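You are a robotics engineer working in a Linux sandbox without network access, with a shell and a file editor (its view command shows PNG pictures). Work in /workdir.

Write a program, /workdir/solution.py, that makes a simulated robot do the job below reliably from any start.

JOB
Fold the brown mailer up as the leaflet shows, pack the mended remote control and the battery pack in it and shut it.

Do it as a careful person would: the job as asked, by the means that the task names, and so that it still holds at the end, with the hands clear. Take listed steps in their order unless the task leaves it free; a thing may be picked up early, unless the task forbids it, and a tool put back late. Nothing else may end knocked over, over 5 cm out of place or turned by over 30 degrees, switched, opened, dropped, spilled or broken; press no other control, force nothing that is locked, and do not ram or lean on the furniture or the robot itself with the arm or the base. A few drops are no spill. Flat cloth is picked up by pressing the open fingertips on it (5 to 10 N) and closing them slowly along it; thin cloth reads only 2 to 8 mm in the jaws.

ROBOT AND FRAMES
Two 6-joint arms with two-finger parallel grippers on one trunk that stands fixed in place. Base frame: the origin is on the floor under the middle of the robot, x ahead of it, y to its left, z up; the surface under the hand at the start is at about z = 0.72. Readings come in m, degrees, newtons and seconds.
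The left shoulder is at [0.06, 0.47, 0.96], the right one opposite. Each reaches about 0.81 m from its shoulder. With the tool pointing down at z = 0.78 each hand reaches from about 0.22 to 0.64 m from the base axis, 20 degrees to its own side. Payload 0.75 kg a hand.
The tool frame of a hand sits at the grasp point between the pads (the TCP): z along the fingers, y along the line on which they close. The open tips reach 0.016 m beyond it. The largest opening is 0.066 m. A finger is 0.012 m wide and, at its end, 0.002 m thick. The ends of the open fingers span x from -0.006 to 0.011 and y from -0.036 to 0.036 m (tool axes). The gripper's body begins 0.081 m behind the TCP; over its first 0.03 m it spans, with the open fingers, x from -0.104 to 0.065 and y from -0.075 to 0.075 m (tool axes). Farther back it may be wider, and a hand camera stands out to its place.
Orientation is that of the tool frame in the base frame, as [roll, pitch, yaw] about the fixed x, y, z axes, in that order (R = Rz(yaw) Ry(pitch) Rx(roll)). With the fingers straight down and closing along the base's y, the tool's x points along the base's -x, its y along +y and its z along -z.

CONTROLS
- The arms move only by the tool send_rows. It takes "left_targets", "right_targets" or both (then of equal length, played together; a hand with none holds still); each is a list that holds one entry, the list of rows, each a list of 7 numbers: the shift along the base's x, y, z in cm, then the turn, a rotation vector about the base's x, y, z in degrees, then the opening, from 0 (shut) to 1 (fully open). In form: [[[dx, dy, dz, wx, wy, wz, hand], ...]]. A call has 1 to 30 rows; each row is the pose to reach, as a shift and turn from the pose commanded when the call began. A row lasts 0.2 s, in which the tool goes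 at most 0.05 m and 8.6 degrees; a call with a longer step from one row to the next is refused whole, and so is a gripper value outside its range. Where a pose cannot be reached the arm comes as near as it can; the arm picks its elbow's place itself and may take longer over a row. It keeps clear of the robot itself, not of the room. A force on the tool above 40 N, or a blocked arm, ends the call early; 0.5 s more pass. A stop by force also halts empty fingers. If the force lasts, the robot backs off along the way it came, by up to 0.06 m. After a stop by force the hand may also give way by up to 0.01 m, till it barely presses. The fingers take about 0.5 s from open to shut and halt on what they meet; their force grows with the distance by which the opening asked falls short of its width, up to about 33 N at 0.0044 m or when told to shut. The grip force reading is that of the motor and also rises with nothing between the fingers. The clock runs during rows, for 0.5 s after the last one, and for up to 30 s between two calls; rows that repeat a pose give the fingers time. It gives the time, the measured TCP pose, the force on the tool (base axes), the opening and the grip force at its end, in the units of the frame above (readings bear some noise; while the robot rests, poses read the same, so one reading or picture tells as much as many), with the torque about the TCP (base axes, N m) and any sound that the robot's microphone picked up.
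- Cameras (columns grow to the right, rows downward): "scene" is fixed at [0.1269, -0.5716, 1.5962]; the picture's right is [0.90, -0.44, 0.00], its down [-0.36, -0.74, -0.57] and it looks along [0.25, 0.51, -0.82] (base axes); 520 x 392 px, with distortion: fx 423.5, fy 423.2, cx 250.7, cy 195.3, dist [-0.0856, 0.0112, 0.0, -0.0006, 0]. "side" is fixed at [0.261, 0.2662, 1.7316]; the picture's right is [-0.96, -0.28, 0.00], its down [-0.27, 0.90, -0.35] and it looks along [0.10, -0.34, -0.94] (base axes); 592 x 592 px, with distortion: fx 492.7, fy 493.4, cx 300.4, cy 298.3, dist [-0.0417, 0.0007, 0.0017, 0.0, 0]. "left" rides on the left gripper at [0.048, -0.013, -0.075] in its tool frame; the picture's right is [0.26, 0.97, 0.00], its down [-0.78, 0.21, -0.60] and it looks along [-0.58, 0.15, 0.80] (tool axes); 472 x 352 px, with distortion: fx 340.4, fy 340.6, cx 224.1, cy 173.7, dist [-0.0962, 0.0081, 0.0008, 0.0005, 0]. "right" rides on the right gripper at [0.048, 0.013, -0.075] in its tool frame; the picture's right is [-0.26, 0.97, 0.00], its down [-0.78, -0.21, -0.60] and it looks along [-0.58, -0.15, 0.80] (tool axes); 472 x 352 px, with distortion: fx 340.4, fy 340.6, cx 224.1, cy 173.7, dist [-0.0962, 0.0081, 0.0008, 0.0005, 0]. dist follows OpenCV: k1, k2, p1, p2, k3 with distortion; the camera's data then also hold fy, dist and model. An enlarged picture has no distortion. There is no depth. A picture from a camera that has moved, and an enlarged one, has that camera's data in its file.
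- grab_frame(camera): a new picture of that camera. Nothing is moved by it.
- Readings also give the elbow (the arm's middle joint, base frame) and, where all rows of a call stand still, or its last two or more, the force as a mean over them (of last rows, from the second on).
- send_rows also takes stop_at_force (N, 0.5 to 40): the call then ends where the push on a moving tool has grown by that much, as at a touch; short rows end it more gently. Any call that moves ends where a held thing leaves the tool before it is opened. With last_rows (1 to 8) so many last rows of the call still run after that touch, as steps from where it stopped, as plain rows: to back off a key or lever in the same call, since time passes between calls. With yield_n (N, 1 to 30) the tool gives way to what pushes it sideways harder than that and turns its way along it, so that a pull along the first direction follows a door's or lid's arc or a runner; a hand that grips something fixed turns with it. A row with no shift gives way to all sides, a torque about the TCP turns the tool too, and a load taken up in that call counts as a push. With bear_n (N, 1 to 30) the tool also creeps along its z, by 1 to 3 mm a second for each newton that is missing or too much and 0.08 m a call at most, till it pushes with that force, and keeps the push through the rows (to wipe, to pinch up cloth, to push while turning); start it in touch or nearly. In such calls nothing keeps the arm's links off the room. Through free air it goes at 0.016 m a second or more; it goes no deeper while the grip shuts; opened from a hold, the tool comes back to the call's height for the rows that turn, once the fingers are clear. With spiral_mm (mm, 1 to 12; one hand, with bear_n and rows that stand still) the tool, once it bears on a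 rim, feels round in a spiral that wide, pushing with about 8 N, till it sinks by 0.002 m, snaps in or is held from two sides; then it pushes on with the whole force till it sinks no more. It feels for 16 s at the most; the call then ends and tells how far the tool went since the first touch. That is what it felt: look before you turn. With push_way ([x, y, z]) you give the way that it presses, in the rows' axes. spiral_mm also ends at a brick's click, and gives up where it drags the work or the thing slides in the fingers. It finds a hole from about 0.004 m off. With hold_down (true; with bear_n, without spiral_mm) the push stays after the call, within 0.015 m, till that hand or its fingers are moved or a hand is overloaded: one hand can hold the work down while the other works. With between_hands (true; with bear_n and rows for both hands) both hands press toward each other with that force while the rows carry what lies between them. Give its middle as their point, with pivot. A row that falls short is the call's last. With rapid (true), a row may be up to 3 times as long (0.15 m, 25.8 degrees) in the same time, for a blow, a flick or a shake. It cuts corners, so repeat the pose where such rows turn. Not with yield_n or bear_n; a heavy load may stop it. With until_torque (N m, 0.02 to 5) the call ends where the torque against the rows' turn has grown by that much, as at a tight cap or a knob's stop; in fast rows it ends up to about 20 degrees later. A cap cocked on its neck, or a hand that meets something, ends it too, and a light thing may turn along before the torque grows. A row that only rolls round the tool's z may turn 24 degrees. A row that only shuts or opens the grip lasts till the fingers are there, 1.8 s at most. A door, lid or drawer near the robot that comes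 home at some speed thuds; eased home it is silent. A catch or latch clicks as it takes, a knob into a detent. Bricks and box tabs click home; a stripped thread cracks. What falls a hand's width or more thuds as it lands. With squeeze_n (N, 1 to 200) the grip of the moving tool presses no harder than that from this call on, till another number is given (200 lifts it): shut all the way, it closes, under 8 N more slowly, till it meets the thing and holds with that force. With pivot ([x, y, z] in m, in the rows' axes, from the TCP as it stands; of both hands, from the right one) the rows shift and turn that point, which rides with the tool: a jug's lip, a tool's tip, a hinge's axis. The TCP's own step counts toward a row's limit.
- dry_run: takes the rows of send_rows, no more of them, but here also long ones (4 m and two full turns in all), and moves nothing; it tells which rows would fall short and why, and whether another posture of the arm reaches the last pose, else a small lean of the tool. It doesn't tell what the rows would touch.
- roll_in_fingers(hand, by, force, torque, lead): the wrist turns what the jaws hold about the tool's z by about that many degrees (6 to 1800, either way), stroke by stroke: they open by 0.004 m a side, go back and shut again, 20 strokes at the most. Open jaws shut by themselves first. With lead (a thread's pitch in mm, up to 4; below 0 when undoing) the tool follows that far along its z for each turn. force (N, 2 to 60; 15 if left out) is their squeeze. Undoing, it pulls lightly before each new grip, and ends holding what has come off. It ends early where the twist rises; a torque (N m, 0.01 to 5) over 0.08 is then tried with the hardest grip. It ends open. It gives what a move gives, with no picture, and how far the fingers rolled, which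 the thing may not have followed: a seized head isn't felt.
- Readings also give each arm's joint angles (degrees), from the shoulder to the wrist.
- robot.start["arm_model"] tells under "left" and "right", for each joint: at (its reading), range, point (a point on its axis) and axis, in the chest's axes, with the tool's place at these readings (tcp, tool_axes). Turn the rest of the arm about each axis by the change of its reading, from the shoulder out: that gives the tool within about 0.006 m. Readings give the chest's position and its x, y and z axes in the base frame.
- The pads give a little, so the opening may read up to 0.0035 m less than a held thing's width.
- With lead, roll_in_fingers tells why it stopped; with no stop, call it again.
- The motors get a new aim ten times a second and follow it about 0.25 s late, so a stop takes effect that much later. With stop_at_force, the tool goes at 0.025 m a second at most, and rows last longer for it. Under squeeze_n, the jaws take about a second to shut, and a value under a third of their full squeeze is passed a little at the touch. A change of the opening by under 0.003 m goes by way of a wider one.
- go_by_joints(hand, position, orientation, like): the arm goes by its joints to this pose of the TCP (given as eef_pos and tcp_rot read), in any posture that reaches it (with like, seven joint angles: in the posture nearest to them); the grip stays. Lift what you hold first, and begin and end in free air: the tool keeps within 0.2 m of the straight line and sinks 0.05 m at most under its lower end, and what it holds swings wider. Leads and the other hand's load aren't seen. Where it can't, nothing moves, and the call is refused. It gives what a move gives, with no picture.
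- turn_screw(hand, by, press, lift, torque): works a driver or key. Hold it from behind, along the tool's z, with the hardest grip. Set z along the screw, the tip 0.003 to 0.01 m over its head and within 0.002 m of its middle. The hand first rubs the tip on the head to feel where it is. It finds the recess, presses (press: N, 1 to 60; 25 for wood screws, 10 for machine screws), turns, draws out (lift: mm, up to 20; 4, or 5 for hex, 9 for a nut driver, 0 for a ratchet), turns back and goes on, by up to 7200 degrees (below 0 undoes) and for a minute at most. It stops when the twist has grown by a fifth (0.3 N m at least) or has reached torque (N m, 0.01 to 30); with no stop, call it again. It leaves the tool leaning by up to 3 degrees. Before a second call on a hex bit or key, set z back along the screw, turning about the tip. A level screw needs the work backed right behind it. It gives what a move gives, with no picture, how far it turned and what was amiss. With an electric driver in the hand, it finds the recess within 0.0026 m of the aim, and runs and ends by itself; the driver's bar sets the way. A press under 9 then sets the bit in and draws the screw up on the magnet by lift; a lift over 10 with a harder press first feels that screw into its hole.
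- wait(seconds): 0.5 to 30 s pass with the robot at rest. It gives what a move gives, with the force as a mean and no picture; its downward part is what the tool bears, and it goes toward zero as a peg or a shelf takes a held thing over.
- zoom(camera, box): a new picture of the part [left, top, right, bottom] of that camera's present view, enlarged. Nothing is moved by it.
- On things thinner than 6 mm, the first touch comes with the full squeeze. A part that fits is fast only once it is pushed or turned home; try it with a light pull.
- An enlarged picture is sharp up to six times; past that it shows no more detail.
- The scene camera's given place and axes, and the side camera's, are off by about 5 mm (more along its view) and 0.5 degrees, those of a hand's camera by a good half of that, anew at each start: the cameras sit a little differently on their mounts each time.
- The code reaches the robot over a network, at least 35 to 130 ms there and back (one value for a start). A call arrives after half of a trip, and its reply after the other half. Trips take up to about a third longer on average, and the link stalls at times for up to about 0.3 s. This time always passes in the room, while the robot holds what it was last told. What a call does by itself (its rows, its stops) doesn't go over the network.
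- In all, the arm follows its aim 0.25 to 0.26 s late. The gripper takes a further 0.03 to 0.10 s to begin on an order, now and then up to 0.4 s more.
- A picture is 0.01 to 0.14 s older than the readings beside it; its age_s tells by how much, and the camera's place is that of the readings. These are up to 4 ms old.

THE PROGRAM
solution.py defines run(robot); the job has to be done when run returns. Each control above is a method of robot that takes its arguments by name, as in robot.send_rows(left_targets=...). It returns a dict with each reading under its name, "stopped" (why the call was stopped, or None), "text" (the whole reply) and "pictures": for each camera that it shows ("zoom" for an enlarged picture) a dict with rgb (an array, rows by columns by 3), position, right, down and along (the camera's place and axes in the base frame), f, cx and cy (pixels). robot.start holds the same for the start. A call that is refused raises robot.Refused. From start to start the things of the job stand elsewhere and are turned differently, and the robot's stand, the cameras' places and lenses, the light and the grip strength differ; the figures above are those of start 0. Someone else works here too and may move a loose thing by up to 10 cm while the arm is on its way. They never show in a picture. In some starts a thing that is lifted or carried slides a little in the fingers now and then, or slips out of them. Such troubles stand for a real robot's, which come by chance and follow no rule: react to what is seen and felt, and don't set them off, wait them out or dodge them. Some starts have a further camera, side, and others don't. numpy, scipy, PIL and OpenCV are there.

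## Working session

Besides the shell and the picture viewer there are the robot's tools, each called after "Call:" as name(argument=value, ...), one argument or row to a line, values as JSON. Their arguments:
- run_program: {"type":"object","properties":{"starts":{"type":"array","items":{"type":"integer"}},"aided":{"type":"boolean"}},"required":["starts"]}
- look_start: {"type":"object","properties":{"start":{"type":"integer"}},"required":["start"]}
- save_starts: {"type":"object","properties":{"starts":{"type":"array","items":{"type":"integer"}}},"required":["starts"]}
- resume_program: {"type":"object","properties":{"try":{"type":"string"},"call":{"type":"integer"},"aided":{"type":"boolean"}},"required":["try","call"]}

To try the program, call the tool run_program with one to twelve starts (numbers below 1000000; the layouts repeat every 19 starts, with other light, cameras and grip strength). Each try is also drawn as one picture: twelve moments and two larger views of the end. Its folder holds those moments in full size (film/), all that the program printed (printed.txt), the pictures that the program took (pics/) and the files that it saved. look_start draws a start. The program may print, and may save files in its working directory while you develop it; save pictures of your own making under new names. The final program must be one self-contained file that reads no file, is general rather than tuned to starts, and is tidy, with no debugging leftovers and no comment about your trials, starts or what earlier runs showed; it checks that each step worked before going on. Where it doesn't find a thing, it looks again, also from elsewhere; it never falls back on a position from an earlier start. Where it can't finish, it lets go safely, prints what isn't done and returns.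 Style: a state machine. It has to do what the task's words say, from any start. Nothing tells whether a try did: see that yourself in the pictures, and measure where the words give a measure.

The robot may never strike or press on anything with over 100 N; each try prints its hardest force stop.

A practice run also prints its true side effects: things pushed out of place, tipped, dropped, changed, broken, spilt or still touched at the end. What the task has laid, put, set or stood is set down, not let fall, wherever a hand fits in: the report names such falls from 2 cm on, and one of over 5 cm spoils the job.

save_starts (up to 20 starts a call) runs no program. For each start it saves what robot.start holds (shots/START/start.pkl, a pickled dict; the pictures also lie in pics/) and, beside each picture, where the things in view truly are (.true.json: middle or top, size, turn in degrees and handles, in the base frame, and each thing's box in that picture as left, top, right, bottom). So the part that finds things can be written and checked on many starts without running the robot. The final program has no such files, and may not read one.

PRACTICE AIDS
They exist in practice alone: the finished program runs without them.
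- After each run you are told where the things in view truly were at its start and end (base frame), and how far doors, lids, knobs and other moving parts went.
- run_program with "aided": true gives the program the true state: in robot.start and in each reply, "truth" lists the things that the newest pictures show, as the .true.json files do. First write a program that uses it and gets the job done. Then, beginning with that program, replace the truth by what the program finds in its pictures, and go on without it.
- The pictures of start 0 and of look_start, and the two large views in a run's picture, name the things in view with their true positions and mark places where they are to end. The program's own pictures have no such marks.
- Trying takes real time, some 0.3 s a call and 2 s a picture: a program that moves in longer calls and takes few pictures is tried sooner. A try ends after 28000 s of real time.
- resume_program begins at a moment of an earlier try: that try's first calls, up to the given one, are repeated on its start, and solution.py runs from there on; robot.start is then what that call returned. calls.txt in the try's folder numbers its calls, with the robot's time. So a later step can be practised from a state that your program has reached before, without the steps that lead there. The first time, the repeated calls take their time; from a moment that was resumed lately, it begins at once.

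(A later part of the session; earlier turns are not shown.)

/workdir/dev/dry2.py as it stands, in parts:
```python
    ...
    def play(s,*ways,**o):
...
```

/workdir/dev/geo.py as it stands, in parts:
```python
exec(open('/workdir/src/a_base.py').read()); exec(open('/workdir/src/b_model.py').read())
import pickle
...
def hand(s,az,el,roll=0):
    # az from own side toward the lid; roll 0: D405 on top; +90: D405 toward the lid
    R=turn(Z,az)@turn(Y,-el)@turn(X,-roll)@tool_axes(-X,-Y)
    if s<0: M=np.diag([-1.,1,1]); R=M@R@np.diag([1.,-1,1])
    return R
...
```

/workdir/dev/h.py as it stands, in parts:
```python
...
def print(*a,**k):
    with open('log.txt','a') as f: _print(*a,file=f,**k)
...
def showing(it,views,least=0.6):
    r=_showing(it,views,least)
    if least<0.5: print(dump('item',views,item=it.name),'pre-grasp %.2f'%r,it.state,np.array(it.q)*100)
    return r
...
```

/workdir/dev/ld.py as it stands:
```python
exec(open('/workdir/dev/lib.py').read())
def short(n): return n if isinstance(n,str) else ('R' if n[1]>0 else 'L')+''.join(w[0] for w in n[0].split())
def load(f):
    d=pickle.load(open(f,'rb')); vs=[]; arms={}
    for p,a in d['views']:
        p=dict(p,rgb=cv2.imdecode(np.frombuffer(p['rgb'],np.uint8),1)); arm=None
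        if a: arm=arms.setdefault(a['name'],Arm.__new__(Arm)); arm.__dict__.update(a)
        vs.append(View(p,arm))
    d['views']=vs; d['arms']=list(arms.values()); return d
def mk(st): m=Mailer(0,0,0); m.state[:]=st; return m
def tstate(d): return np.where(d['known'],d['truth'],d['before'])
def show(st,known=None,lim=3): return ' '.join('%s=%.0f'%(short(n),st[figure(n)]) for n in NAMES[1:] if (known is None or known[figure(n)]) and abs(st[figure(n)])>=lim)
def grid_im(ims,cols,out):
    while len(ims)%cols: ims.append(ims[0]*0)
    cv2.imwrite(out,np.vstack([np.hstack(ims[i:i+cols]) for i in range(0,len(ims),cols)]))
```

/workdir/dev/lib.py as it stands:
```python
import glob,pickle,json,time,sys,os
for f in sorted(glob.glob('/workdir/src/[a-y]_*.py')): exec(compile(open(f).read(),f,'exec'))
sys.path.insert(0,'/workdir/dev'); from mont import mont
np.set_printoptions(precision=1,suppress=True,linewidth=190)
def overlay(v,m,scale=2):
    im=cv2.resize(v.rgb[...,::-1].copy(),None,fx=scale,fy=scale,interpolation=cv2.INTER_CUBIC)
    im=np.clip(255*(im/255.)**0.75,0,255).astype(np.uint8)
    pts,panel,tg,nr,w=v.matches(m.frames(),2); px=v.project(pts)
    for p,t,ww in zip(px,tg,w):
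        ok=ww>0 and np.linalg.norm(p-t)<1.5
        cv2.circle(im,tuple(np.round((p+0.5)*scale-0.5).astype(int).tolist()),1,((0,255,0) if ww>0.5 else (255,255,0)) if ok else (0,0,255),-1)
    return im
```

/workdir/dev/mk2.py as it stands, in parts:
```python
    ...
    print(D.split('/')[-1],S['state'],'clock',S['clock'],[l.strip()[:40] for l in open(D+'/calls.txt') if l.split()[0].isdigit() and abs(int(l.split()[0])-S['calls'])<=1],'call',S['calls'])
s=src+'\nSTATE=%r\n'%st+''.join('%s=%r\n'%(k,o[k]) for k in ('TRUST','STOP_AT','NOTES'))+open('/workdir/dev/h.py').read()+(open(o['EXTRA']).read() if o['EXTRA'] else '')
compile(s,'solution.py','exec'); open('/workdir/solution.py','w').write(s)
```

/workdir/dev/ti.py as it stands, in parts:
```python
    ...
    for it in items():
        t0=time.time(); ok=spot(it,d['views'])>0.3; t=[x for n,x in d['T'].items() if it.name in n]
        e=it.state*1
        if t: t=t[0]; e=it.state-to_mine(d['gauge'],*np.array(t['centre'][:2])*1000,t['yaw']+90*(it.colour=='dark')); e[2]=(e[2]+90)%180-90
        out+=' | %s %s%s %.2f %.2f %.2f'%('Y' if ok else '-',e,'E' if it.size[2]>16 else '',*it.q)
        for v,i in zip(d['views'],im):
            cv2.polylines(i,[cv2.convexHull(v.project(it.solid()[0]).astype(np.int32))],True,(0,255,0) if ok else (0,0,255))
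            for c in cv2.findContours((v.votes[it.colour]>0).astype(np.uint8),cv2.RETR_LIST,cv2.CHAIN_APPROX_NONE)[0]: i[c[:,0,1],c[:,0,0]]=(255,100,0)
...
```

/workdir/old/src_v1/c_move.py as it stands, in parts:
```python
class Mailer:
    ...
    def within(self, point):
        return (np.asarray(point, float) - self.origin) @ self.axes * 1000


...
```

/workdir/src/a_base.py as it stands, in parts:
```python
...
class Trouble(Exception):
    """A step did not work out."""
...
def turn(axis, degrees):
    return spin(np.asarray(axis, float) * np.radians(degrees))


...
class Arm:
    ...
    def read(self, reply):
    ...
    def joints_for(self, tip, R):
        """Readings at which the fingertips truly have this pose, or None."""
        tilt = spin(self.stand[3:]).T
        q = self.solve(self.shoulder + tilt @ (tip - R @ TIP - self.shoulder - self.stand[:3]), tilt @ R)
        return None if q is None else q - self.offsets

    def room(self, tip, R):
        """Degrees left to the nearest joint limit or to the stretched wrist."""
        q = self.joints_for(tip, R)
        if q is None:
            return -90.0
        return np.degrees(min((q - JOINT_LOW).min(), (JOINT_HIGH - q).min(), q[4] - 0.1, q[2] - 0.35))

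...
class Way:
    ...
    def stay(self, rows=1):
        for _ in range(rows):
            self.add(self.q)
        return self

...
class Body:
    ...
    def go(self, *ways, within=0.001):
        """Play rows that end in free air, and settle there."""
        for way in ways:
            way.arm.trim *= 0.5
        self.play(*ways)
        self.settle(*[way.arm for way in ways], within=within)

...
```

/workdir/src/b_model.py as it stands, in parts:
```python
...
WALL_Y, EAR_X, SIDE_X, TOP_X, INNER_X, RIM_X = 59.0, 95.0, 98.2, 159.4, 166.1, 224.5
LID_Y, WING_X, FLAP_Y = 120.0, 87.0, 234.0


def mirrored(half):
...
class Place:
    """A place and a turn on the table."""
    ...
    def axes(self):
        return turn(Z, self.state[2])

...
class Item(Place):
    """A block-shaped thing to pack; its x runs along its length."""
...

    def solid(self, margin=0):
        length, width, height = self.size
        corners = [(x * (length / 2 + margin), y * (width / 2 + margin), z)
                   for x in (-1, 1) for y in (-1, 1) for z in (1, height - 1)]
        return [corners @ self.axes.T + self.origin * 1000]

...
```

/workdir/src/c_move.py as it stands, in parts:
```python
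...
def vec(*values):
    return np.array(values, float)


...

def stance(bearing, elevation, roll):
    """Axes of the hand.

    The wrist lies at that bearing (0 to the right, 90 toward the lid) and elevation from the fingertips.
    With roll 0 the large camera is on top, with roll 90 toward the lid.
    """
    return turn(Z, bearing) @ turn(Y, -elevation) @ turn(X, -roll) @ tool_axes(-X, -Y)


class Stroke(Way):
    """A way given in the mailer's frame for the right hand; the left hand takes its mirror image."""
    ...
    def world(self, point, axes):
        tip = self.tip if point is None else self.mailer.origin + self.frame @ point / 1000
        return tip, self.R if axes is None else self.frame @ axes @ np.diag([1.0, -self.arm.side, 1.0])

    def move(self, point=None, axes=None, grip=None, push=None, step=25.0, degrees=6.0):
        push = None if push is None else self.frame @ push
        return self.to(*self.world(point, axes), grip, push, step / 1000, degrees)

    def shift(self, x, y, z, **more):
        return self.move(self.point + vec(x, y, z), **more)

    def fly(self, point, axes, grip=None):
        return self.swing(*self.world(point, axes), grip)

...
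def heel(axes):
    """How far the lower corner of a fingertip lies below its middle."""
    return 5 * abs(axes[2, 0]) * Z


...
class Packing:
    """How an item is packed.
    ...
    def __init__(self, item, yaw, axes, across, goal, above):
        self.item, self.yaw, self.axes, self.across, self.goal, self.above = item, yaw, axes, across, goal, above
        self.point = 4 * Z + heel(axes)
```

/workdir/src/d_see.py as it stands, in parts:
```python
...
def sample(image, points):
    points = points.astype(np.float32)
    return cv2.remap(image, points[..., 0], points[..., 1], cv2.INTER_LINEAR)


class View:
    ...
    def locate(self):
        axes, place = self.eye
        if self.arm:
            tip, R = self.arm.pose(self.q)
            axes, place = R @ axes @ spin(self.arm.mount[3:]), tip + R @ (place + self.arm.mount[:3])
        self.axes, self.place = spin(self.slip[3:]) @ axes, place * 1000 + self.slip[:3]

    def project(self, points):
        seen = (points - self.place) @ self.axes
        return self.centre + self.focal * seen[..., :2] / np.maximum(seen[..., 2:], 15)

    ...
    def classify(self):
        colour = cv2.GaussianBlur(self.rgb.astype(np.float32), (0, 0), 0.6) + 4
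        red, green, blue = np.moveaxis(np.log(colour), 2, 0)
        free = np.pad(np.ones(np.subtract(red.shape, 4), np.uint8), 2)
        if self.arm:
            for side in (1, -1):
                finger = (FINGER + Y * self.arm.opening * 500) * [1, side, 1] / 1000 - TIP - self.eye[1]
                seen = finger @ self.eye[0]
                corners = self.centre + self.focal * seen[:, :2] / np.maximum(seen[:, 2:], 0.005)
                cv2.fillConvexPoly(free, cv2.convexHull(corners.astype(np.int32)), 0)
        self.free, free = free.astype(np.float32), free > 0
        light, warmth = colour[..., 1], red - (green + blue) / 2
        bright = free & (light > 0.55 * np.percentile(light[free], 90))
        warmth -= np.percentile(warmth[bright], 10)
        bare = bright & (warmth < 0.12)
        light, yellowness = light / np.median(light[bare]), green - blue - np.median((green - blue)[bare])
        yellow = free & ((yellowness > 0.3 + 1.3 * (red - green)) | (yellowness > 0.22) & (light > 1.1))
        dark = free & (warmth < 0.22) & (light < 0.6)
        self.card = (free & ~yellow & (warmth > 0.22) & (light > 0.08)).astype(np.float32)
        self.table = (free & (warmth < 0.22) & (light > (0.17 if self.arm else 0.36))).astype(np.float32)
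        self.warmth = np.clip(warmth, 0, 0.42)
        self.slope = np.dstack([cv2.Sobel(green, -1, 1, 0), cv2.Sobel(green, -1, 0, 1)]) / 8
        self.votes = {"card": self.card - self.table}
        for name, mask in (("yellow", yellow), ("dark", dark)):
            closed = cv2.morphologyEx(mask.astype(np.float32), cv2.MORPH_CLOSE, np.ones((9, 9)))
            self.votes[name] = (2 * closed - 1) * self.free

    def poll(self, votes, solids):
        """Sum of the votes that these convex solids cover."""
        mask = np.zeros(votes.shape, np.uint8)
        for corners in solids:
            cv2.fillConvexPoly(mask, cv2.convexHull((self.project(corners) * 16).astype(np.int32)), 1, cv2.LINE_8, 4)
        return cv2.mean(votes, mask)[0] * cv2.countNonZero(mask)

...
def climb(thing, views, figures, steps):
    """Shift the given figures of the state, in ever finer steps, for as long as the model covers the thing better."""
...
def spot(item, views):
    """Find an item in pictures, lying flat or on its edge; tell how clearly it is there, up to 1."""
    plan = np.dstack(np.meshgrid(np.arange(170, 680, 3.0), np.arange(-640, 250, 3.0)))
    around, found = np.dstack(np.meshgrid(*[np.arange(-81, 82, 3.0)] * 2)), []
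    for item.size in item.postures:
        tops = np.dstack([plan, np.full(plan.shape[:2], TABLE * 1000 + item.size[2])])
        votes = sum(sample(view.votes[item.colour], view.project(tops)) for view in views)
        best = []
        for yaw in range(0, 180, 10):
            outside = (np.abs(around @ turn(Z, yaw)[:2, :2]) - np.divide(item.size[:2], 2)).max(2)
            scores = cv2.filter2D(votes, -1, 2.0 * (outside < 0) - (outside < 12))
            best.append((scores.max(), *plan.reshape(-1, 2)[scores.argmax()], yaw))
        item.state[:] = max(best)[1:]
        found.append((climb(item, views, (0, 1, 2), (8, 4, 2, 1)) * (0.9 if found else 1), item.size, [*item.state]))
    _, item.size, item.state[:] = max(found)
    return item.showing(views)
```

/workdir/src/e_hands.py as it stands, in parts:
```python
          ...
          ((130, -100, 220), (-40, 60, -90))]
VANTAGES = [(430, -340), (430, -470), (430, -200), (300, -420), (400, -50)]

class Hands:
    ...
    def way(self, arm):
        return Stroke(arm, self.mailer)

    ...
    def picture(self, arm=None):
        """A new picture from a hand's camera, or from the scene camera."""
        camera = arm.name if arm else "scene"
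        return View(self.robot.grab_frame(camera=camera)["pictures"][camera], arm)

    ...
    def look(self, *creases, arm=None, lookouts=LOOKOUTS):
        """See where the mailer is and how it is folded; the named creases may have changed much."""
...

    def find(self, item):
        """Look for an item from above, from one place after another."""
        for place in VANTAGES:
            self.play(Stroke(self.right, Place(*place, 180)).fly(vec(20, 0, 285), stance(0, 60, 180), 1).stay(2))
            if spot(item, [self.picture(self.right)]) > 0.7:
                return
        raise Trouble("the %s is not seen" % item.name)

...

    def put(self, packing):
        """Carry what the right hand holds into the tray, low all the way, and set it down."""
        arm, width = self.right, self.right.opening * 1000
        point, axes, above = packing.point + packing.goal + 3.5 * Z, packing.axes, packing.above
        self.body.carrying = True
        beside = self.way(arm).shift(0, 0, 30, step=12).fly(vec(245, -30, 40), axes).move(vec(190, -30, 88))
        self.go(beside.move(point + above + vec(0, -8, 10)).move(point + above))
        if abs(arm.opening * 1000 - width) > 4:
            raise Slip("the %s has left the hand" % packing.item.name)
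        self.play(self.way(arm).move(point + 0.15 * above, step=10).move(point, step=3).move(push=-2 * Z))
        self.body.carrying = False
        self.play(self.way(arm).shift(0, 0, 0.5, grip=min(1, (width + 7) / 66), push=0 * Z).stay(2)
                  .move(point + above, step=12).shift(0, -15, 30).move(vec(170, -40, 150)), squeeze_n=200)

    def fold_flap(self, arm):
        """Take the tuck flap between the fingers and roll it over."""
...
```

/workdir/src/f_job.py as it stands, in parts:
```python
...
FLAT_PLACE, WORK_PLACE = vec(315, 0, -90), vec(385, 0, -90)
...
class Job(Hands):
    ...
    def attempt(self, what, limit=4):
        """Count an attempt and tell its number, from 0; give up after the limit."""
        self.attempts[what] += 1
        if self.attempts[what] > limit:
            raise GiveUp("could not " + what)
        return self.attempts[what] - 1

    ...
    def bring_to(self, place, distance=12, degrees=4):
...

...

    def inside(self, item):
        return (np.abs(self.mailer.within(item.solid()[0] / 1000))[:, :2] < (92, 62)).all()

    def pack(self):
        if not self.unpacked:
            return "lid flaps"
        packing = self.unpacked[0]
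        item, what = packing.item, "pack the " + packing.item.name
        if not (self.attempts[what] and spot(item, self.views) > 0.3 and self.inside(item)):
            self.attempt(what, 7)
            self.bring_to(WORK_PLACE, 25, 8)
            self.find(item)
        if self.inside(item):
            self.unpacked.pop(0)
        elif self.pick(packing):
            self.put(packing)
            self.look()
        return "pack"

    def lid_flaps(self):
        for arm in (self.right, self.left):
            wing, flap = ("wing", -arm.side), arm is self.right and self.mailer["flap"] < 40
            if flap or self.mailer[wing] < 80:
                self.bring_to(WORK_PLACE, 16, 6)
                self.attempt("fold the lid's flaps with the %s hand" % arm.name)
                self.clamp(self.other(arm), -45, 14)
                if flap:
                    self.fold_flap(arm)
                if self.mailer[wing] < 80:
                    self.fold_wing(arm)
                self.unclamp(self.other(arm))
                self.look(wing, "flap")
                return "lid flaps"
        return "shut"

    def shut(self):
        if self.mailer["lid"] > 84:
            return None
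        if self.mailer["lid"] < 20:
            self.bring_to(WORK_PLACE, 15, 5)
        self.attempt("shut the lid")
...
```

```bash
cd /workdir; rm -rf old/src_v3; cp -r src old/src_v3; python3 - <<'E'
import re
p='src/b_model.py'; s=open(p).read()
i=s.index('    def solid(self, margin=0):')
s=s[:i]+'''    def solid(self):
        length, width, height = self.size
        corners = [(x * length / 2, y * width / 2, z) for x in (-1, 1) for y in (-1, 1) for z in (1, height - 1)]
        return corners @ self.axes.T + self.origin * 1000

    def contrast(self, view, gaps):
        """How much it stands out at the visible points of its outline, between places these gaps (mm) to both sides."""
        hull = cv2.convexHull(view.project(self.solid()).astype(np.float32))[:, 0]
        sides = np.roll(hull, -1, axis=0) - hull
        lengths = np.linalg.norm(sides, axis=1) + 1e-6
        along = (np.arange(OUTLINE_POINTS) + 0.5) / OUTLINE_POINTS * lengths.sum()
        k = np.searchsorted(np.cumsum(lengths), along)
        ways = sides[k] / lengths[k, None]
        points = hull[k] + ways * (along - np.cumsum(lengths)[k] + lengths[k])[:, None]
        scale = view.focal[0] / np.linalg.norm(self.origin * 1000 - view.place)
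        out = ways[:, ::-1] * [1, -1] * np.multiply(gaps, scale)[:, None, None]
        inner, outer = (sample(view.tones[self.colour], points + side * out) for side in (-1, 1))
        free = sample(view.free, points - out) * sample(view.free, points + out) > 0.9
        return (inner - outer)[free]

    def cover(self, views):
        return sum(np.clip(self.contrast(view, (1.2, 3, 7)), -0.1, 0.4).sum() for view in views) * 10

    def showing(self, views, least=0.6):
        """The share of its outline that shows; that much of it at least must be in sight, and it must have its colour."""
        steps = np.concatenate([self.contrast(view, [3]) for view in views])
        votes = sum(view.poll(view.votes[self.colour], [self.solid()]) for view in views)
        area = sum(view.poll(view.free, [self.solid()]) for view in views)
        self.q = len(steps) / OUTLINE_POINTS / len(views), votes / (area + 1), np.median(np.r_[steps, 0])
        if len(steps) < least * OUTLINE_POINTS * len(views) or votes < 0:
            return 0
        return np.mean(steps > 0.18)
'''
s=s.replace("LID_Y, WING_X, FLAP_Y = 120.0, 87.0, 234.0\n","LID_Y, WING_X, FLAP_Y = 120.0, 87.0, 234.0\nOUTLINE_POINTS = 80\n")
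open(p,'w').write(s)
p='src/d_see.py'; s=open(p).read()
s=s.replace('''        dark = free & (warmth < 0.22) & (light < 0.6)
''','''        patch = cv2.connectedComponents((yellow | free & (light > 1.27)).astype(np.uint8))[1]
        glossy = (np.bincount(patch.ravel(), yellow.ravel()) > 0.05 * np.bincount(patch.ravel()))[patch]
        dark = free & (warmth < 0.22) & (light < 0.6)
''')
s=s.replace('''        for name, mask in (("yellow", yellow), ("dark", dark)):''','''        self.tones = {"yellow": 2 * red - blue, "dark": -red}
        for name, mask in (("yellow", glossy), ("dark", dark)):''')
i=s.index('        item.state[:] = max(best)[1:]')
s=s[:i]+'''        for _, *item.state[:] in sorted(best, reverse=True)[:3]:
            climb(item, views, (0, 1, 2), (8, 4, 2, 1))
            found.append((item.showing(views) - 0.1 * item.postures.index(item.size), item.cover(views),
                          item.size, [*item.state]))
    item.size, item.state[:] = max(found)[2:]
    return item.showing(views)
'''
open(p,'w').write(s)
s=open('dev/ti.py').read().replace("it.solid()[0]","it.solid()").replace("ok=spot(it,d['views'])>0.3;","sc=spot(it,d['views']); ok=sc>0.7;").replace("' | %s %s%s %.2f %.2f %.2f'%('Y' if ok else '-',","' | %.2f %s%s %.2f %.2f %.2f'%(sc,")
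open('dev/ti.py','w').write(s)
E
time python3 dev/ti.py '078_start*/item*.pkl' '080_start7/item*.pkl' '080_start10/item2[0-3].pkl' '080_start15/item29.pkl' '080_start15/item3[0-4].pkl' '080_start3/item2[5-9].pkl' '080_start3/item30.pkl' '080_start5/item2[678].pkl' '080_start5/item3[01].pkl' '080_start9/item2[89].pkl' '080_start9/item3[0-3].pkl' | cut -c1-170
```

```text
078_start0/item18 | 0.99 [0.5 0.3 0. ] 1.00 0.93 0.79 | 0.00 [ 1.5  0.4 -3. ] 0.44 0.88 1.47
078_start0/item19 | 0.97 [-1.5  0.3  1. ] 0.86 0.96 0.72 | 0.33 [-22.5   4.4  -7. ]E 0.64 0.36 -0.05
078_start0/item20 | 1.00 [0.5 0.3 0. ] 0.70 0.95 0.89 | 0.00 [ 0.5  1.4 -3. ] 0.46 0.82 1.32
078_start0/item21 | 0.97 [-1.5  0.3  0.5] 0.86 0.95 0.68 | 1.00 [2.5 0.4 0.5] 1.00 0.90 1.32
078_start0/item23 | 0.00 [ -22.7 -438.6   88. ] 0.55 -1.00 0.00 | 0.00 [-0.5  1.4 -1. ] 0.47 0.76 1.20
078_start0/item24 | 0.20 [  77.3 -421.6    6.5] 0.64 0.04 0.10 | 1.00 [ 0.5  1.4 -1. ] 1.00 0.86 1.98
078_start1/item26 | 1.00 [ 0.1 -0.6  0.6] 1.00 0.96 0.83 | 1.00 [ 1.4 -0.1  2.6] 0.65 0.96 1.28
078_start1/item27 | 0.97 [-1.9 -0.6  0.6] 0.81 0.95 0.82 | 0.44 [ -6.6  10.9 -88.4] 1.00 0.32 0.02
078_start1/item29 | 0.40 [-212.4 -374.1    1.1]E 0.69 1.00 0.04 | 1.00 [ 0.4  0.9 -1.4] 0.69 0.90 1.29
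078_start1/item30 | 0.00 [  59.6 -435.1  -25.4] 0.59 0.00 0.09 | 1.00 [-0.6 -0.1  0.6] 1.00 0.90 2.29
078_start2/item19 | 1.00 [ 0.2  0.5 -0. ] 1.00 0.96 0.82 | 1.00 [-8.7  2.4 -0. ]E 0.60 0.87 1.38
078_start2/item20 | 1.00 [-0.8  1.5  0.5] 0.81 0.93 0.55 | 0.27 [-21.7   5.4   9.5] 0.69 0.07 -0.03
078_start2/item22 | 0.43 [-223.6 -349.4   -0.5]E 0.76 0.98 0.04 | 1.00 [-8.7  2.4  0.5]E 0.60 0.88 1.40
078_start2/item23 | 0.00 [  93.4 -448.4   40.5] 0.49 -1.00 0.01 | 1.00 [0.3 1.4 0.5] 1.00 0.95 2.29
078_start4/item21 | 1.00 [-0.4  0.3  0.2] 1.00 0.79 0.66 | 0.00 [-117.1  -38.   -73.8] 0.09 -0.99 0.01
078_start4/item22 | 0.96 [1.6 0.3 1.2] 0.85 0.90 0.70 | 1.00 [ 0.9 -0.   2.2] 1.00 0.85 1.51
078_start4/item24 | 0.42 [-224.8 -365.5    2.2]E 0.74 0.90 0.01 | 0.00 [-97.1 -61.   26.2] 0.04 -0.99 0.01
078_start4/item25 | 0.00 [  64.2 -486.5   40.2] 0.29 -1.00 0.02 | 1.00 [-0.1  1.   0.2] 1.00 0.85 2.15
080_start10/item20 | 0.99 [ 0.1  0.2 -0.1] 1.00 0.95 0.93 | 1.00 [ 0.1  0.  -1.6] 1.00 0.75 1.03
080_start10/item21 | 0.96 [-0.9 -0.8 -0.1] 1.00 0.77 0.81 | 0.61 [-10.9   3.  -70.1] 0.70 0.42 0.51
080_start10/item22 | 0.94 [ 1.1  1.2 -0.6] 0.68 0.73 0.82 | 0.00 [-141.9   19.   -60.1] 0.68 -1.00 0.11
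080_start10/item23 | 0.75 [  0.1 334.2  57.9]E 1.00 0.51 0.67 | 0.00 [ 1.1 -6.   0.9] 0.50 0.74 0.85
080_start15/item29 | 1.00 [ 0.3 -0.3 -0.4] 1.00 0.97 0.92 | 1.00 [ 1.4  1.  -0.9] 1.00 0.78 1.28
080_start15/item30 | 0.96 [-1.7 -0.3  0.1] 1.00 0.95 0.72 | 0.00 [1.4 1.  1.1] 0.56 0.91 1.29
080_start15/item31 | 0.98 [-2.7 -1.3  1.1] 0.62 0.83 0.74 | 0.00 [-194.6   28.    81.1] 0.59 -1.00 0.33
080_start15/item32 | 0.83 [ 47.3 327.7  80.6]E 1.00 0.70 0.41 | 0.00 [ 1.4 -4.  -0.9] 0.50 0.67 0.91
080_start15/item33 | 1.00 [ 0.3 -0.3 -0.4] 1.00 0.97 0.93 | 1.00 [ 1.4  1.  -0.4] 1.00 0.77 1.26
080_start15/item34 | 0.96 [-1.7 -0.3  0.1] 1.00 0.70 0.77 | 1.00 [ 1.4  1.  -3.9] 0.65 0.92 1.35
080_start3/item25 | 1.00 [-0.5  0.6  0.8] 1.00 0.91 0.83 | 1.00 [-0.5  1.1 -0.2] 1.00 0.78 0.70
080_start3/item26 | 1.00 [-0.5  0.6  0.8] 0.99 0.90 0.68 | 1.00 [ 1.5  0.1 -0.2] 1.00 0.92 1.55
080_start3/item27 | 1.00 [-1.5 -0.4  1.3] 0.60 0.76 0.74 | 0.00 [  9.5  -6.9 -28.7] 0.36 0.99 0.69
080_start3/item29 | 0.73 [-1.2  4.4  0.3] 1.00 0.44 0.62 | 0.00 [ 0.5 -1.9  2.8] 0.54 0.74 0.93
080_start3/item30 | 0.00 [  30.8 -449.6  -86.2] 0.39 -0.98 0.01 | 1.00 [-0.5  1.1 -0.2] 1.00 0.77 0.72
080_start5/item26 | 0.99 [0.1 0.6 0.1] 1.00 0.94 0.73 | 1.00 [ 0.1  0.8 -0.9] 1.00 0.74 1.11
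080_start5/item27 | 0.96 [-1.9  0.6  0.1] 1.00 0.95 0.62 | 1.00 [ 1.1 -0.2 -0.9] 1.00 0.83 1.49
080_start5/item28 | 0.98 [-1.9 -0.4  1.1] 0.65 0.75 0.70 | 0.00 [-96.9 -17.2 -86.9] 0.62 -1.00 0.19
080_start5/item30 | 0.78 [-0.4 -3.4  1.1] 1.00 0.43 0.60 | 0.00 [ 2.1 -3.2  2.1] 0.50 0.67 0.83
080_start5/item31 | 0.00 [  51.6 -429.4   87.1] 0.61 -1.00 0.01 | 1.00 [ 0.1 -0.2 -0.9] 1.00 0.70 1.05
080_start7/item26 | 1.00 [-0.7  1.3 -0.3] 1.00 0.97 0.78 | 1.00 [-0.7  0.7 -0.8] 1.00 0.83 1.31
080_start7/item27 | 0.96 [-2.7  1.3  0.2] 1.00 0.97 0.57 | 1.00 [ 0.3 -0.3  0.2] 1.00 0.90 1.70
080_start7/item28 | 1.00 [-1.7  0.3  0.7] 0.62 0.76 0.73 | 0.00 [-103.7  -49.3  -81.8] 0.69 -1.00 0.26
080_start7/item30 | 0.80 [-0.7  3.5 -0.8] 1.00 0.42 0.50 | 0.00 [ 0.3 -4.3  1.2] 0.50 0.80 0.94
080_start7/item31 | 0.00 [  42.3 -443.5  -88.8] 0.47 -1.00 0.00 | 1.00 [-0.7  0.7 -0.8] 1.00 0.85 1.32
080_start7/item32 | 0.00 [  56.3 -467.5   45.2] 0.59 -1.00 0.03 | 1.00 [-0.7  0.7  2.2] 1.00 0.92 2.49
080_start7/item33 | 0.00 [  74.3 -440.5   54.2] 0.30 -0.93 0.03 | 1.00 [-0.7 -1.3  0.2] 1.00 0.91 2.44
080_start7/item35 | 0.74 [ 1.3  5.5 -0.8] 1.00 0.41 0.54 | 0.97 [3.3 0.7 0.7] 1.00 0.83 1.40
080_start9/item28 | 0.99 [0.4 1.1 0.8] 1.00 0.95 0.82 | 1.00 [0.4 1.  0.3] 1.00 0.73 1.03
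080_start9/item29 | 1.00 [-0.6  1.1  0.8] 0.99 0.94 0.67 | 0.60 [-12.6  -5.   85.8] 0.65 0.39 1.59
080_start9/item30 | 1.00 [-0.6  0.1  0.8] 0.62 0.83 0.92 | 0.00 [-182.6  -47.    78.8] 0.59 -1.00 0.44
080_start9/item32 | 0.81 [-1.1 -3.6  0.3] 1.00 0.36 0.66 | 0.79 [ 2.4 -2.   1.3] 0.61 0.65 0.84
080_start9/item33 | 0.00 [-163.1 -386.6    5.3] 1.00 -0.40 0.02 | 1.00 [ 0.4  1.  -0.7] 1.00 0.76 1.03
real	0m45.265s
user	0m44.753s
sys	0m0.397s
```

```bash
cd /workdir; cat > dev/va.py <<'E'
exec(open('/workdir/dev/ld.py').read())
d=load('runs/080_start7/item26.pkl'); v=d['views'][0]; arm=v.arm
print('cam',v.place,v.axes[:,2])
def cover(place,pt,ax):
    tip,R=Stroke(arm,Place(*place)).world(vec(*pt),stance(*ax)); room=arm.room(tip,R)
    if room<0: return print(place,pt,ax,'room',room)
    v.q=arm.joints_for(tip,R); v.locate()
    print(place,pt,ax,'room %.0f'%room,'cam',v.place,v.axes[:,2]*10)
    rows=[]
    for x in range(620,150,-40):
        P=np.array([[x,y,736.] for y in range(100,-600,-25)]); fr=sample(v.free,v.project(P)[None])[0]
        rows.append('%4d '%x+''.join('#' if f>0.9 else '.' for f in fr))
    return rows
out=[]
for a in eval(sys.argv[1]):
    r=cover(*a)
    if r: out.append(r)
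for k in range(0,len(out),5):
    print('     y=100 0   -200    -400    ')
    for rows in zip(*out[k:k+5]): print('  '.join(rows))
E
python3 dev/va.py "[((430,-340,180),(20,0,285),(0,60,180)),((430,-470,180),(20,0,285),(0,60,180)),((430,-200,180),(20,0,285),(0,60,180)),((300,-420,180),(20,0,285),(0,60,180)),((400,-50,180),(20,0,285),(0,60,180)),((430,-470,180),(20,0,285),(0,90,180)),((430,-400,180),(20,0,285),(0,70,180)),((350,-200,180),(20,0,285),(0,75,180)),((370,-400,180),(20,0,285),(0,90,180)),((370,-100,200),(20,0,285),(0,70,180))]"
```

```text
cam [ 405.6 -351.3 1103. ] [-0.1  0.2 -1. ]
(430, -340, 180) (20, 0, 285) (0, 60, 180) room 32 cam [ 406.6 -352.9 1102.5] [-1.   1.5 -9.8]
(430, -470, 180) (20, 0, 285) (0, 60, 180) room -4.774981961062289
(430, -200, 180) (20, 0, 285) (0, 60, 180) room 53 cam [ 406.6 -212.9 1102.5] [-1.   1.5 -9.8]
(300, -420, 180) (20, 0, 285) (0, 60, 180) room 25 cam [ 276.6 -432.9 1102.5] [-1.   1.5 -9.8]
(400, -50, 180) (20, 0, 285) (0, 60, 180) room 47 cam [ 376.6  -62.9 1102.5] [-1.   1.5 -9.8]
(430, -470, 180) (20, 0, 285) (0, 90, 180) room -5.295822031809689
(430, -400, 180) (20, 0, 285) (0, 70, 180) room 11 cam [ 423.6 -412.9 1101.6] [-2.7  1.5 -9.5]
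(350, -200, 180) (20, 0, 285) (0, 75, 180) room 50 cam [ 351.9 -212.9 1100.1] [-3.5  1.5 -9.3]
(370, -400, 180) (20, 0, 285) (0, 90, 180) room 9 cam [ 395.8 -412.9 1091.1] [-5.8  1.5 -8. ]
(370, -100, 200) (20, 0, 285) (0, 70, 180) room 35 cam [ 368.4 -114.3 1101.6] [-3.   0.5 -9.5]
     y=100 0   -200    -400    
 620 ............................   620 ............................   620 ............................   620 ............................   620 ............................
 580 ........#####...............   580 ..#####.....................   580 ............................   580 ............................   580 ............................
 540 .......############.........   540 ..###########...............   540 ............................   540 ###.........................   540 ...........##...............
 500 .......#################....   500 .##################.........   500 ............................   500 ########....................   500 ...........########.........
 460 ......#.....#########....##.   460 .#....##########...##.......   460 ...........###..............   460 ##############..............   460 ..........###############...
 420 ............#########.......   420 .......#########............   420 ...........#########........   420 ##########..................   420 .........###################
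 380 ............#########.......   380 .......#########............   380 ..........################..   380 .########...................   380 ...............#########....
 340 ...........###########......   340 ......##########............   340 ..........##################   340 ##########..................   340 ...............#########....
 300 ...........###########......   300 .....###########............   300 ...............#########....   300 ##########..................   300 ..............##########....
 260 ..........############......   260 ....#############...........   260 ...............#########....   260 ##########..................   260 .............###########....
 220 .........##############.....   220 ....#############...........   220 ...............##########...   220 ###########.................   220 ............#############...
 180 ...........############.....   180 ......###########...........   180 ..............###########...   180 ###########.................   180 ...........##############...
     y=100 0   -200    -400    
 620 ............................   620 ............................   620 ............................
 580 ............................   580 ............................   580 ............................
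 540 ............................   540 ............................   540 ............................
 500 ............................   500 ............................   500 ............................
 460 ............................   460 ............................   460 ............................
 420 ...####.....................   420 ............................   420 .....###########............
 380 ..############..............   380 ............##..............   380 ############................
 340 .###################........   340 ...........#########........   340 ############................
 300 .......#########............   300 ..........################..   300 ##.##########...............
 260 .......#########............   260 ........#####.##########.###   260 ....##########..............
 220 ......##########............   220 ..............##########....   220 ....###########.............
 180 .....###########............   180 ..............##########....   180 ....############............
```

```bash
cd /workdir; python3 dev/va.py "[((430,-340,180),(20,0,285),(0,60,180)),((430,-470,160),(20,0,285),(0,60,180)),((430,-200,180),(20,0,285),(0,60,180)),((560,-420,165),(20,0,285),(0,60,180)),((560,-270,180),(20,0,285),(0,60,180)),((330,-450,160),(20,0,285),(0,60,180)),((470,0,190),(20,0,285),(0,60,180)),((470,-110,180),(20,0,285),(0,60,180)),((470,-340,180),(20,0,285),(0,60,180))]"
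```

```text
cam [ 405.6 -351.3 1103. ] [-0.1  0.2 -1. ]
(430, -340, 180) (20, 0, 285) (0, 60, 180) room 32 cam [ 406.6 -352.9 1102.5] [-1.   1.5 -9.8]
(430, -470, 160) (20, 0, 285) (0, 60, 180) room 34 cam [ 403.6 -474.1 1102.5] [-0.4  1.8 -9.8]
(430, -200, 180) (20, 0, 285) (0, 60, 180) room 53 cam [ 406.6 -212.9 1102.5] [-1.   1.5 -9.8]
(560, -420, 165) (20, 0, 285) (0, 60, 180) room 30 cam [ 534.1 -426.4 1102.5] [-0.5  1.7 -9.8]
(560, -270, 180) (20, 0, 285) (0, 60, 180) room 30 cam [ 536.6 -282.9 1102.5] [-1.   1.5 -9.8]
(330, -450, 160) (20, 0, 285) (0, 60, 180) room 42 cam [ 303.6 -454.1 1102.5] [-0.4  1.8 -9.8]
(470, 0, 190) (20, 0, 285) (0, 60, 180) room 26 cam [ 449.2  -16.8 1102.5] [-1.2  1.3 -9.8]
(470, -110, 180) (20, 0, 285) (0, 60, 180) room 50 cam [ 446.6 -122.9 1102.5] [-1.   1.5 -9.8]
(470, -340, 180) (20, 0, 285) (0, 60, 180) room 28 cam [ 446.6 -352.9 1102.5] [-1.   1.5 -9.8]
     y=100 0   -200    -400    
 620 ............................   620 ...............#####........   620 ............................   620 ................##########..   620 ....###################.....
 580 ........#####...............   580 .............#########......   580 ..#####.....................   580 ................############   580 .........#########..........
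 540 .......############.........   540 ...............##########...   540 ..###########...............   540 ...............#########....   540 ..........########..........
 500 .......#################....   500 ..................#########.   500 .##################.........   500 .............###########....   500 .........##########.........
 460 ......#.....#########....##.   460 ..................##########   460 .#....##########...##.......   460 ............############....   460 ........###########.........
 420 ............#########.......   420 ................##########..   420 .......#########............   420 ...........#############....   420 ........###########.........
 380 ............#########.......   380 ...............###########..   380 .......#########............   380 ..........##############....   380 .......#############........
 340 ...........###########......   340 .............#############..   340 ......##########............   340 ..............##########....   340 ......##############........
 300 ...........###########......   300 ............#############...   300 .....###########............   300 ..................######....   300 ...........#########........
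 260 ..........############......   260 .............############...   260 ....#############...........   260 ......................#.....   260 ............................
 220 .........##############.....   220 ................#########...   220 ....#############...........   220 ............................   220 ............................
 180 ...........############.....   180 ...................######...   180 ......###########...........   180 ............................   180 ............................
     y=100 0   -200    -400    
 620 ............................   620 ............................   620 ####........................   620 ........#####...............
 580 ............................   580 ####........................   580 #########...................   580 .......############.........
 540 ..............####..........   540 #############...............   540 ###############.............   540 .......#################....
 500 .............#######........   500 #######.....................   500 ...#########....##..........   500 ......#.....#########....##.
 460 ............###########.....   460 ########....................   460 ...#########................   460 ............#########.......
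 420 .................########...   420 ########....................   420 ...#########................   420 ............#########.......
 380 .................##########.   380 #########...................   380 ..##########................   380 ...........###########......
 340 ................############   340 ##########..................   340 ..###########...............   340 ...........###########......
 300 ...............##########...   300 ##########..................   300 .############...............   300 ..........############......
 260 .............############...   260 ###########.................   260 ##############..............   260 .........##############.....
 220 ............#############...   220 ############................   220 ..############..............   220 ...........############.....
 180 ...........#############....   180 ............................   180 ............................   180 ............................
```

```bash
cd /workdir; cat > dev/pk.py <<'E'
exec(open('/workdir/dev/ld.py').read())
d=load('runs/080_start7/item26.pkl'); v=d['views'][0]; arm=v.arm
P=[Packing(Item("remote control", "dark", 128, 42, 16), 0, stance(0, 76, 180), 1, vec(0, -10, 0), vec(0, -24, 68)),
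   Packing(Item("battery pack", "yellow", 56, 34, 16), 90, turn(X, 25) @ stance(0, 90, -90), 0, vec(0, 33, 0), vec(0, -35, 70))]
for p in P:
    it=p.item; print(it.name)
    def room(x,y,yaw):
        it.state[:]=x,y,yaw; s=Stroke(arm,it)
        qs=[arm.joints_for(*s.world(pt,p.axes)) for pt in (16*Z+p.axes@vec(65,0,-135),p.point)]
        if any(q is None for q in qs) or np.abs(qs[0]-qs[1]).max()>1.5: return -90
        return min(arm.room(*s.world(pt,p.axes)) for pt in (16*Z+p.axes@vec(65,0,-135),p.point))
    for x in range(590,200,-50):
        print(x,' | '.join(''.join('#' if room(x,y,p.yaw+a)>4 else 'o' if room(x,y,p.yaw+a+180)>4 else '.' for a in range(-90,90,10)) for y in range(-150,-520,-70)))
    it.state[:]=350,-330,p.yaw; tip,R=Stroke(arm,it).world(16*Z+p.axes@vec(65,0,-135),p.axes); v.q=arm.joints_for(tip,R); v.locate(); px=v.project(it.solid()); print(px.min(0),px.max(0))
    tip,R=Stroke(arm,it).world(16*Z+p.axes@vec(50,0,-135),p.axes); v.q=arm.joints_for(tip,R); v.locate(); px=v.project(it.solid()); print(px.min(0),px.max(0))
E
python3 dev/pk.py
```

```text
remote control
590 .................. | ###.ooooooo..ooooo | #####oooooo.oooooo | #######ooo.oooo### | ########o..####### | ########..########
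540 ####oooooooo..oooo | ########ooo..ooo## | ################## | ################## | ################## | ##################
490 ##########oo..oo## | ################## | ################## | ################## | ################## | ##################
440 ################## | ################## | ################## | ################## | ################## | ##################
390 ################## | ################## | ################## | ################## | ################## | ##################
340 ################## | ################## | ################## | ################## | ################## | ##################
290 ################## | ################## | ################## | ################## | ################## | ##################
240 ################## | ################## | ################## | ################## | ################## | ##################
[193.7   9.4] [291.4 196.9]
[186.4 -16.4] [288.6 182.5]
battery pack
590 #......ooooo.ooooo | ##..ooooooo..ooooo | ###oooooooo.oooooo | ####oooooo.ooooooo | ####ooooo.oooooo## | ###oooooo.ooooo###
540 ####oooooooo.ooooo | #####ooooooo.ooooo | #######oooo.oooo## | ########oo.oo##### | ################## | ##################
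490 ######ooooooo.oooo | #########ooo.ooo## | ################## | ################## | ################## | ##################
440 ##########ooo.ooo# | ################## | ################## | ################## | ################## | ##################
390 ################## | ################## | ################## | ################## | ################## | ##################
340 ################## | ################## | ################## | ################## | ################## | ##################
290 ################## | ################## | ################## | ################## | ################## | ##################
240 ################## | ################## | ################## | ################## | ################## | ##################
[203.5  80.1] [290.1 145.1]
[197.3  59.2] [287.  127.7]
```

```bash
cd /workdir; python3 - <<'E'
p='src/e_hands.py'; s=open(p).read()
s=s.replace("VANTAGES = [(430, -340), (430, -470), (430, -200), (300, -420), (400, -50)]",
"VANTAGES = [(460, -340, 180), (430, -470, 160), (450, -210, 180), (560, -420, 165), (560, -270, 180), (470, -50, 185)]")
i=s.index('    def find(self, item):'); j=s.index('    def put(self, packing):')
s=s[:i]+'''    def inside(self, item):
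        return (np.abs(self.mailer.within(item.solid() / 1000))[:, :2] < (95, 64)).all()

    def find(self, item):
        """Look for an item from above, from one place after another."""
        for place in VANTAGES:
            self.play(Stroke(self.right, Place(*place)).fly(vec(20, 0, 285), stance(0, 60, 180), 1).stay(2))
            if spot(item, [self.picture(self.right)]) > (0.6 if self.inside(item) else 0.85):
                return
        raise Trouble("the %s is not seen" % item.name)

    def face(self, packing):
        """Of an item's two ends, count that one as its head from which the hand reaches it well."""
        item, choices = packing.item, []
        usual = near_turn(item.state[2], packing.yaw)
        for item.state[2], enough in ((usual, 8), (usual + 180, 4)):
            rooms = [self.right.room(*Stroke(self.right, item).world(point, packing.axes))
                     for point in (packing.point, packing.lookout)]
            choices.append((min(enough, *rooms), item.state[2]))
        item.state[2] = max(choices)[1]

    def pick(self, packing):
        """Look at an item closely and take it; tell whether it is in the hand."""
        arm, item, point = self.right, packing.item, packing.point
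        for _ in range(3):
            self.face(packing)
            expected = item.state.copy()
            self.play(Stroke(arm, item).fly(packing.lookout, packing.axes, 1).stay(2))
            if spot(item, [self.picture(arm)]) < 0.85:
                return False
            item.state[2] = near_turn(item.state[2], expected[2])
            if np.abs(item.state - expected).max() < 15:
                break
        self.go(Stroke(arm, item).move(point + (item.size[2] + 10) * Z, packing.axes))
        views, expected = [self.picture(arm)], item.state.copy()
        climb(item, views, (0, 1, 2), (4, 2))
        still_there = item.showing(views, 0.3) > 0.7 and np.abs(item.state - expected).max() < 9
        item.state = expected
        if still_there:
            self.play(Stroke(arm, item).move(point, step=5).stay(), stop_at_force=12)
            self.play(Stroke(arm, item).move(grip=0).stay(2), squeeze_n=20)
            if abs(arm.opening * 1000 + 1 - item.size[packing.across]) < 4:
                return True
        self.play(Stroke(arm, item).shift(0, 0, 1, grip=1).stay(2).shift(0, 0, 100), squeeze_n=200)
        return False

'''+s[j:]
s=s.replace('''        self.play(self.way(arm).shift(0, 0, 0.5, grip=min(1, (width + 7) / 66), push=0 * Z).stay(2)
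                  .move(point + above, step=12).shift(0, -15, 30).move(vec(170, -40, 150)), squeeze_n=200)
''','''        self.play(self.way(arm).shift(0, 0, 0.5, grip=min(1, (width + 7) / 66), push=0 * Z).stay(2)
                  .move(point + above, step=12).shift(0, -15, 30).move(vec(170, -40, 150)), squeeze_n=200)
        packing.item.state[:] = *(self.mailer.origin * 1000 + self.mailer.axes @ packing.goal)[:2], self.mailer.state[2]
''')
open(p,'w').write(s)
p='src/c_move.py'; s=open(p).read()
s=s.replace('''        self.point = 4 * Z + heel(axes)
''','''        self.point, self.lookout = 4 * Z + heel(axes), 16 * Z + axes @ vec(90, 0, -145)
''')
s=s.replace('''def stance(bearing''','''def near_turn(yaw, wanted):
    """The same turn of a thing with two like ends, counted from the end that is nearer to the wanted turn."""
    return wanted + (yaw - wanted + 90) % 180 - 90


def stance(bearing''')
open(p,'w').write(s)
p='src/f_job.py'; s=open(p).read()
i=s.index('    def inside(self, item):'); j=s.index('    def lid_flaps(self):')
s=s[:i]+'''    def pack(self):
        if not self.unpacked:
            return "lid flaps"
        packing = self.unpacked[0]
        item = packing.item
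        self.attempt("pack the " + item.name, 7)
        self.bring_to(WORK_PLACE, 25, 8)
        self.find(item)
        packed = self.inside(item)
        if not packed and self.pick(packing):
            self.put(packing)
            self.look()
            climb(item, self.views, (0, 1, 2), (8, 4, 2))
            packed = item.showing(self.views, 0.4) > 0.55 and self.inside(item)
        if packed:
            self.unpacked.pop(0)
        return "pack"

'''+s[j:]
open(p,'w').write(s)
s=open('dev/h.py').read()
s=s.replace("'pre-grasp %.2f'%r,it.state,np.array(it.q)*100)","'local %.2f'%r,it.state,np.array(it.q)*100)")
open('dev/h.py','w').write(s)
E
cat dev/mk2.py; cat dev/dry2.py; python3 - <<'E'
import pickle,glob
for f in sorted(glob.glob('/workdir/runs/080_start8/mark*.pkl'))[15:22]:
    S=pickle.load(open(f,'rb')); print(f[-10:],S['state'],S['calls'],S['clock'])
E
sed -n 190,216p runs/080_start8/calls.txt
```

```text
import sys,glob,base64,pickle,re
# mk2.py [TRUST=1] [STOP_AT='x'] [NOTES=[..]] [FROM='run/mark'] [EXTRA='file']
o=dict(TRUST=0,STOP_AT=None,NOTES=[],FROM=None,EXTRA=None)
for a in sys.argv[1:]: k,v=a.split('=',1); o[k]=v.split(',') if k=='NOTES' else int(v) if k=='TRUST' else v
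src=''.join(open(f).read() for f in sorted(glob.glob('/workdir/src/[a-y]_*.py'))); st=''
if o['FROM']:
    r,st,k=o['FROM'].split('/'); D='/workdir/runs/%03d_start%s'%(int(r),st); raw=open(D+'/mark%02d.pkl'%int(k),'rb').read(); st=base64.b64encode(raw).decode(); S=pickle.loads(raw)
    print(D.split('/')[-1],S['state'],'clock',S['clock'],[l.strip()[:40] for l in open(D+'/calls.txt') if l.split()[0].isdigit() and abs(int(l.split()[0])-S['calls'])<=1],'call',S['calls'])
s=src+'\nSTATE=%r\n'%st+''.join('%s=%r\n'%(k,o[k]) for k in ('TRUST','STOP_AT','NOTES'))+open('/workdir/dev/h.py').read()+(open(o['EXTRA']).read() if o['EXTRA'] else '')
compile(s,'solution.py','exec'); open('/workdir/solution.py','w').write(s)
# dry run of the production moves: perfect arms; reach, slab, table, card, hand-hand
exec(open('/workdir/dev/lib.py').read()); import traceback
g=open('/workdir/dev/geo.py').read(); exec(g[g.index('def boxpts'):])
from scipy.spatial import cKDTree
EXEMPT={'raise_back':'back lid flap wing','fold_front':'front','fold_back':'back lid flap wing','fold_ear':'ear','right_front':'front','right_back':'back','raise_side':'outer top inner ear','roll_side':'outer top inner ear','clamp':'front','unclamp':'front','fold_flap':'flap','fold_wing':'wing','shut_lid':'lid flap wing back','pinch_up':'top inner'}
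def short(n): return n if isinstance(n,str) else ('R' if n[1]>0 else 'L')+''.join(w[0] for w in n[0].split())
def dry(k,off=(0,0,0),lim=6,only=None,setup=None,state='begin'):
    class Rb: start=pickle.load(open('/workdir/shots/%d/start.pkl'%k,'rb')); Refused=KeyError
    t=json.load(open(glob.glob('/workdir/shots/%d/pics/*scene.true.json'%k)[0])); t=t if isinstance(t,list) else t.get('things',t)
    for f in glob.glob('/workdir/shots/%d/pics/*.true.json'%k): u=json.load(open(f)); t+=u if isinstance(u,list) else u['things']
    T={x['name']:x for x in t}; secs=[0]; seen=set()
    def play(s,*ways,**o):
        n=max(len(w.rows) for w in ways); secs[0]+=0.2*n+0.6; worst={}; st=[f for f in traceback.extract_stack() if f.filename.endswith(('e_hands.py','f_job.py'))]; fn=[f.name for f in st]
        ex=' '.join(EXEMPT.get(f,'') for f in fn).split(); m=job.mailer; FR=m.frames()
        def put(k,v,i,l=''):
            if k not in worst or v<worst[k][0]: worst[k]=(round(float(v)),i,str(l))
        for w in ways: w.stay(n-len(w.rows))
        for i in range(n):
            for w in ways: a=w.arm; a.q=a.goal=w.rows[i][0]; a.grip=w.rows[i][1]; a.push=w.rows[i][2]; a.opening=0.066*a.grip
            if only and not set(only)&set(fn): continue
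            C={}
            for h,a in s.arms.items(): tip,R=a.pose(); P,L=handpts(66*a.grip,-a.side); C[h]=tip*1000+P@R.T,L
            for w in ways:
                a=w.arm; P,L=C[a.name]; h=a.name[0]; q=a.q
                put(h+'room',np.degrees(min((q-JOINT_LOW).min(),(JOINT_HIGH-q).min(),abs(q[4]),q[2]-0.3)),i,np.degrees(q).round())
                mm=(L!='tip')&(L!='fing'); z=P[mm,2]-720; put(h+'table',z.min(),i,L[mm][z.argmin()])
                kk=np.maximum(P[:,0]-185,P[:,2]-840); put(h+'slab',kk.min(),i,L[kk.argmin()])
                for name,Rp,tp,poly in zip(NAMES,*FR,OUTLINES):
                    if abs(Rp[2,2]-1)<1e-3 and tp[2]<725 or any(z in str(name) for z in ex): continue
                    p=(P-tp)@Rp; mm=(np.abs(p[:,2]-1.5)<9)&(L!='tip')
                    if mm.any(): sd=polyd(p[mm,:2],poly); dd=np.hypot(np.maximum(sd,0),p[mm,2]-1.5)-1.5; put(h+':'+short(name),dd.min()+4,i,L[mm][dd.argmin()])
            D=cKDTree(C['left'][0]).query(C['right'][0][::2])[0]; put('hands',D.min()-4-20*('survey' in fn),i,C['right'][1][::2][D.argmin()])
        if s.__dict__.get('width') and a.grip==0: a.opening=s.width/1000
        if fn[-1]=='nip': ways[0].arm.opening=0.06
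        bad={k:v for k,v in worst.items() if v[0]<lim}; key=(st[-1].lineno,tuple(bad))
        if bad and key not in seen: seen.add(key); print(k,'>'.join(fn[1:]),st[-1].lineno,'of',n,bad)
    Body.play=play; Body.regain=Body.take=Body.settle=lambda s,*a,**k:None; Body.wait=lambda s,t:secs.__setitem__(0,secs[0]+t)
    job=Job(Rb); job.picture=lambda arm=None:None; first=[1]; G=globals()
    def measure(m,v,c,e):
        if m['front']>80 and first: first.pop(); m.state[:3]+=off; 
        if m['back ear',-1]>80 and m['front']==86: m['front']=m['back']=80
        job.body.width=0; job.tabs.update(left=2,right=2); return True
    def search(m,*a): x=T['brown mailer']; m.state[:3]=*np.array(x['centre'][:2])*1000,x['yaw']
    def spot(it,v): x=[T[n] for n in T if it.name in n][0]; it.state[:]=*np.array(x['centre'][:2])*1000,x['yaw']+90*(it.colour=='dark'); job.body.width=it.size[it.colour=='dark']; it.state[:]=job.mailer.state[:3] if v is job.views else it.state; return True
    Item.showing=lambda *a:1; G.update(climb=lambda *a:0,measure=measure,search=search,spot=spot,fit=lambda *a,**k:None)
    def rec(): traceback.print_exc(limit=-4); raise GiveUp('dry')
    job.recover=lambda:(_ for _ in ()).throw(GiveUp('dry'))
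    add=Way.add
    def add2(s,q):
        try: add0(s,q)
        except Trouble: print(k,'UNREACHABLE',[(f.name,f.lineno) for f in traceback.extract_stack() if f.filename.endswith(('e_hands.py','f_job.py'))][1:],None if q is None else np.degrees(q),np.degrees(s.q)); raise
    Way.add=add2
    if setup: setup(job)
    job.run(state); print(k,'%.0f s'%secs[0])
add0=Way.add
if __name__=='__main__':
    for k in eval(sys.argv[1]): dry(k,*[eval(a) for a in sys.argv[2:]])
mark16.pkl walls_upright 180 467.7
mark17.pkl walls_upright 194 519.6
mark18.pkl side_walls 194 519.6
mark19.pkl side_walls 219 583.5
mark20.pkl side_walls 234 625.8
mark21.pkl side_walls 251 689.8
mark22.pkl side_walls 276 749.6
190 512.5 s send_rows
191 514.3 s send_rows
192 519.6 s send_rows
193 519.8 s grab_frame
194 519.9 s grab_frame
195 527.6 s send_rows
196 528.5 s send_rows
197 530.1 s send_rows
198 533.1 s send_rows
199 534.0 s send_rows
200 534.8 s send_rows
201 535.7 s send_rows
202 541.6 s send_rows
203 546.2 s wait
204 548.1 s send_rows
205 550.7 s send_rows
206 550.9 s grab_frame
207 559.2 s send_rows
208 560.1 s send_rows
209 560.9 s send_rows
210 561.8 s send_rows
211 567.6 s send_rows
212 572.5 s send_rows
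213 574.0 s send_rows
214 575.6 s send_rows
215 577.9 s send_rows
216 580.5 s send_rows
```

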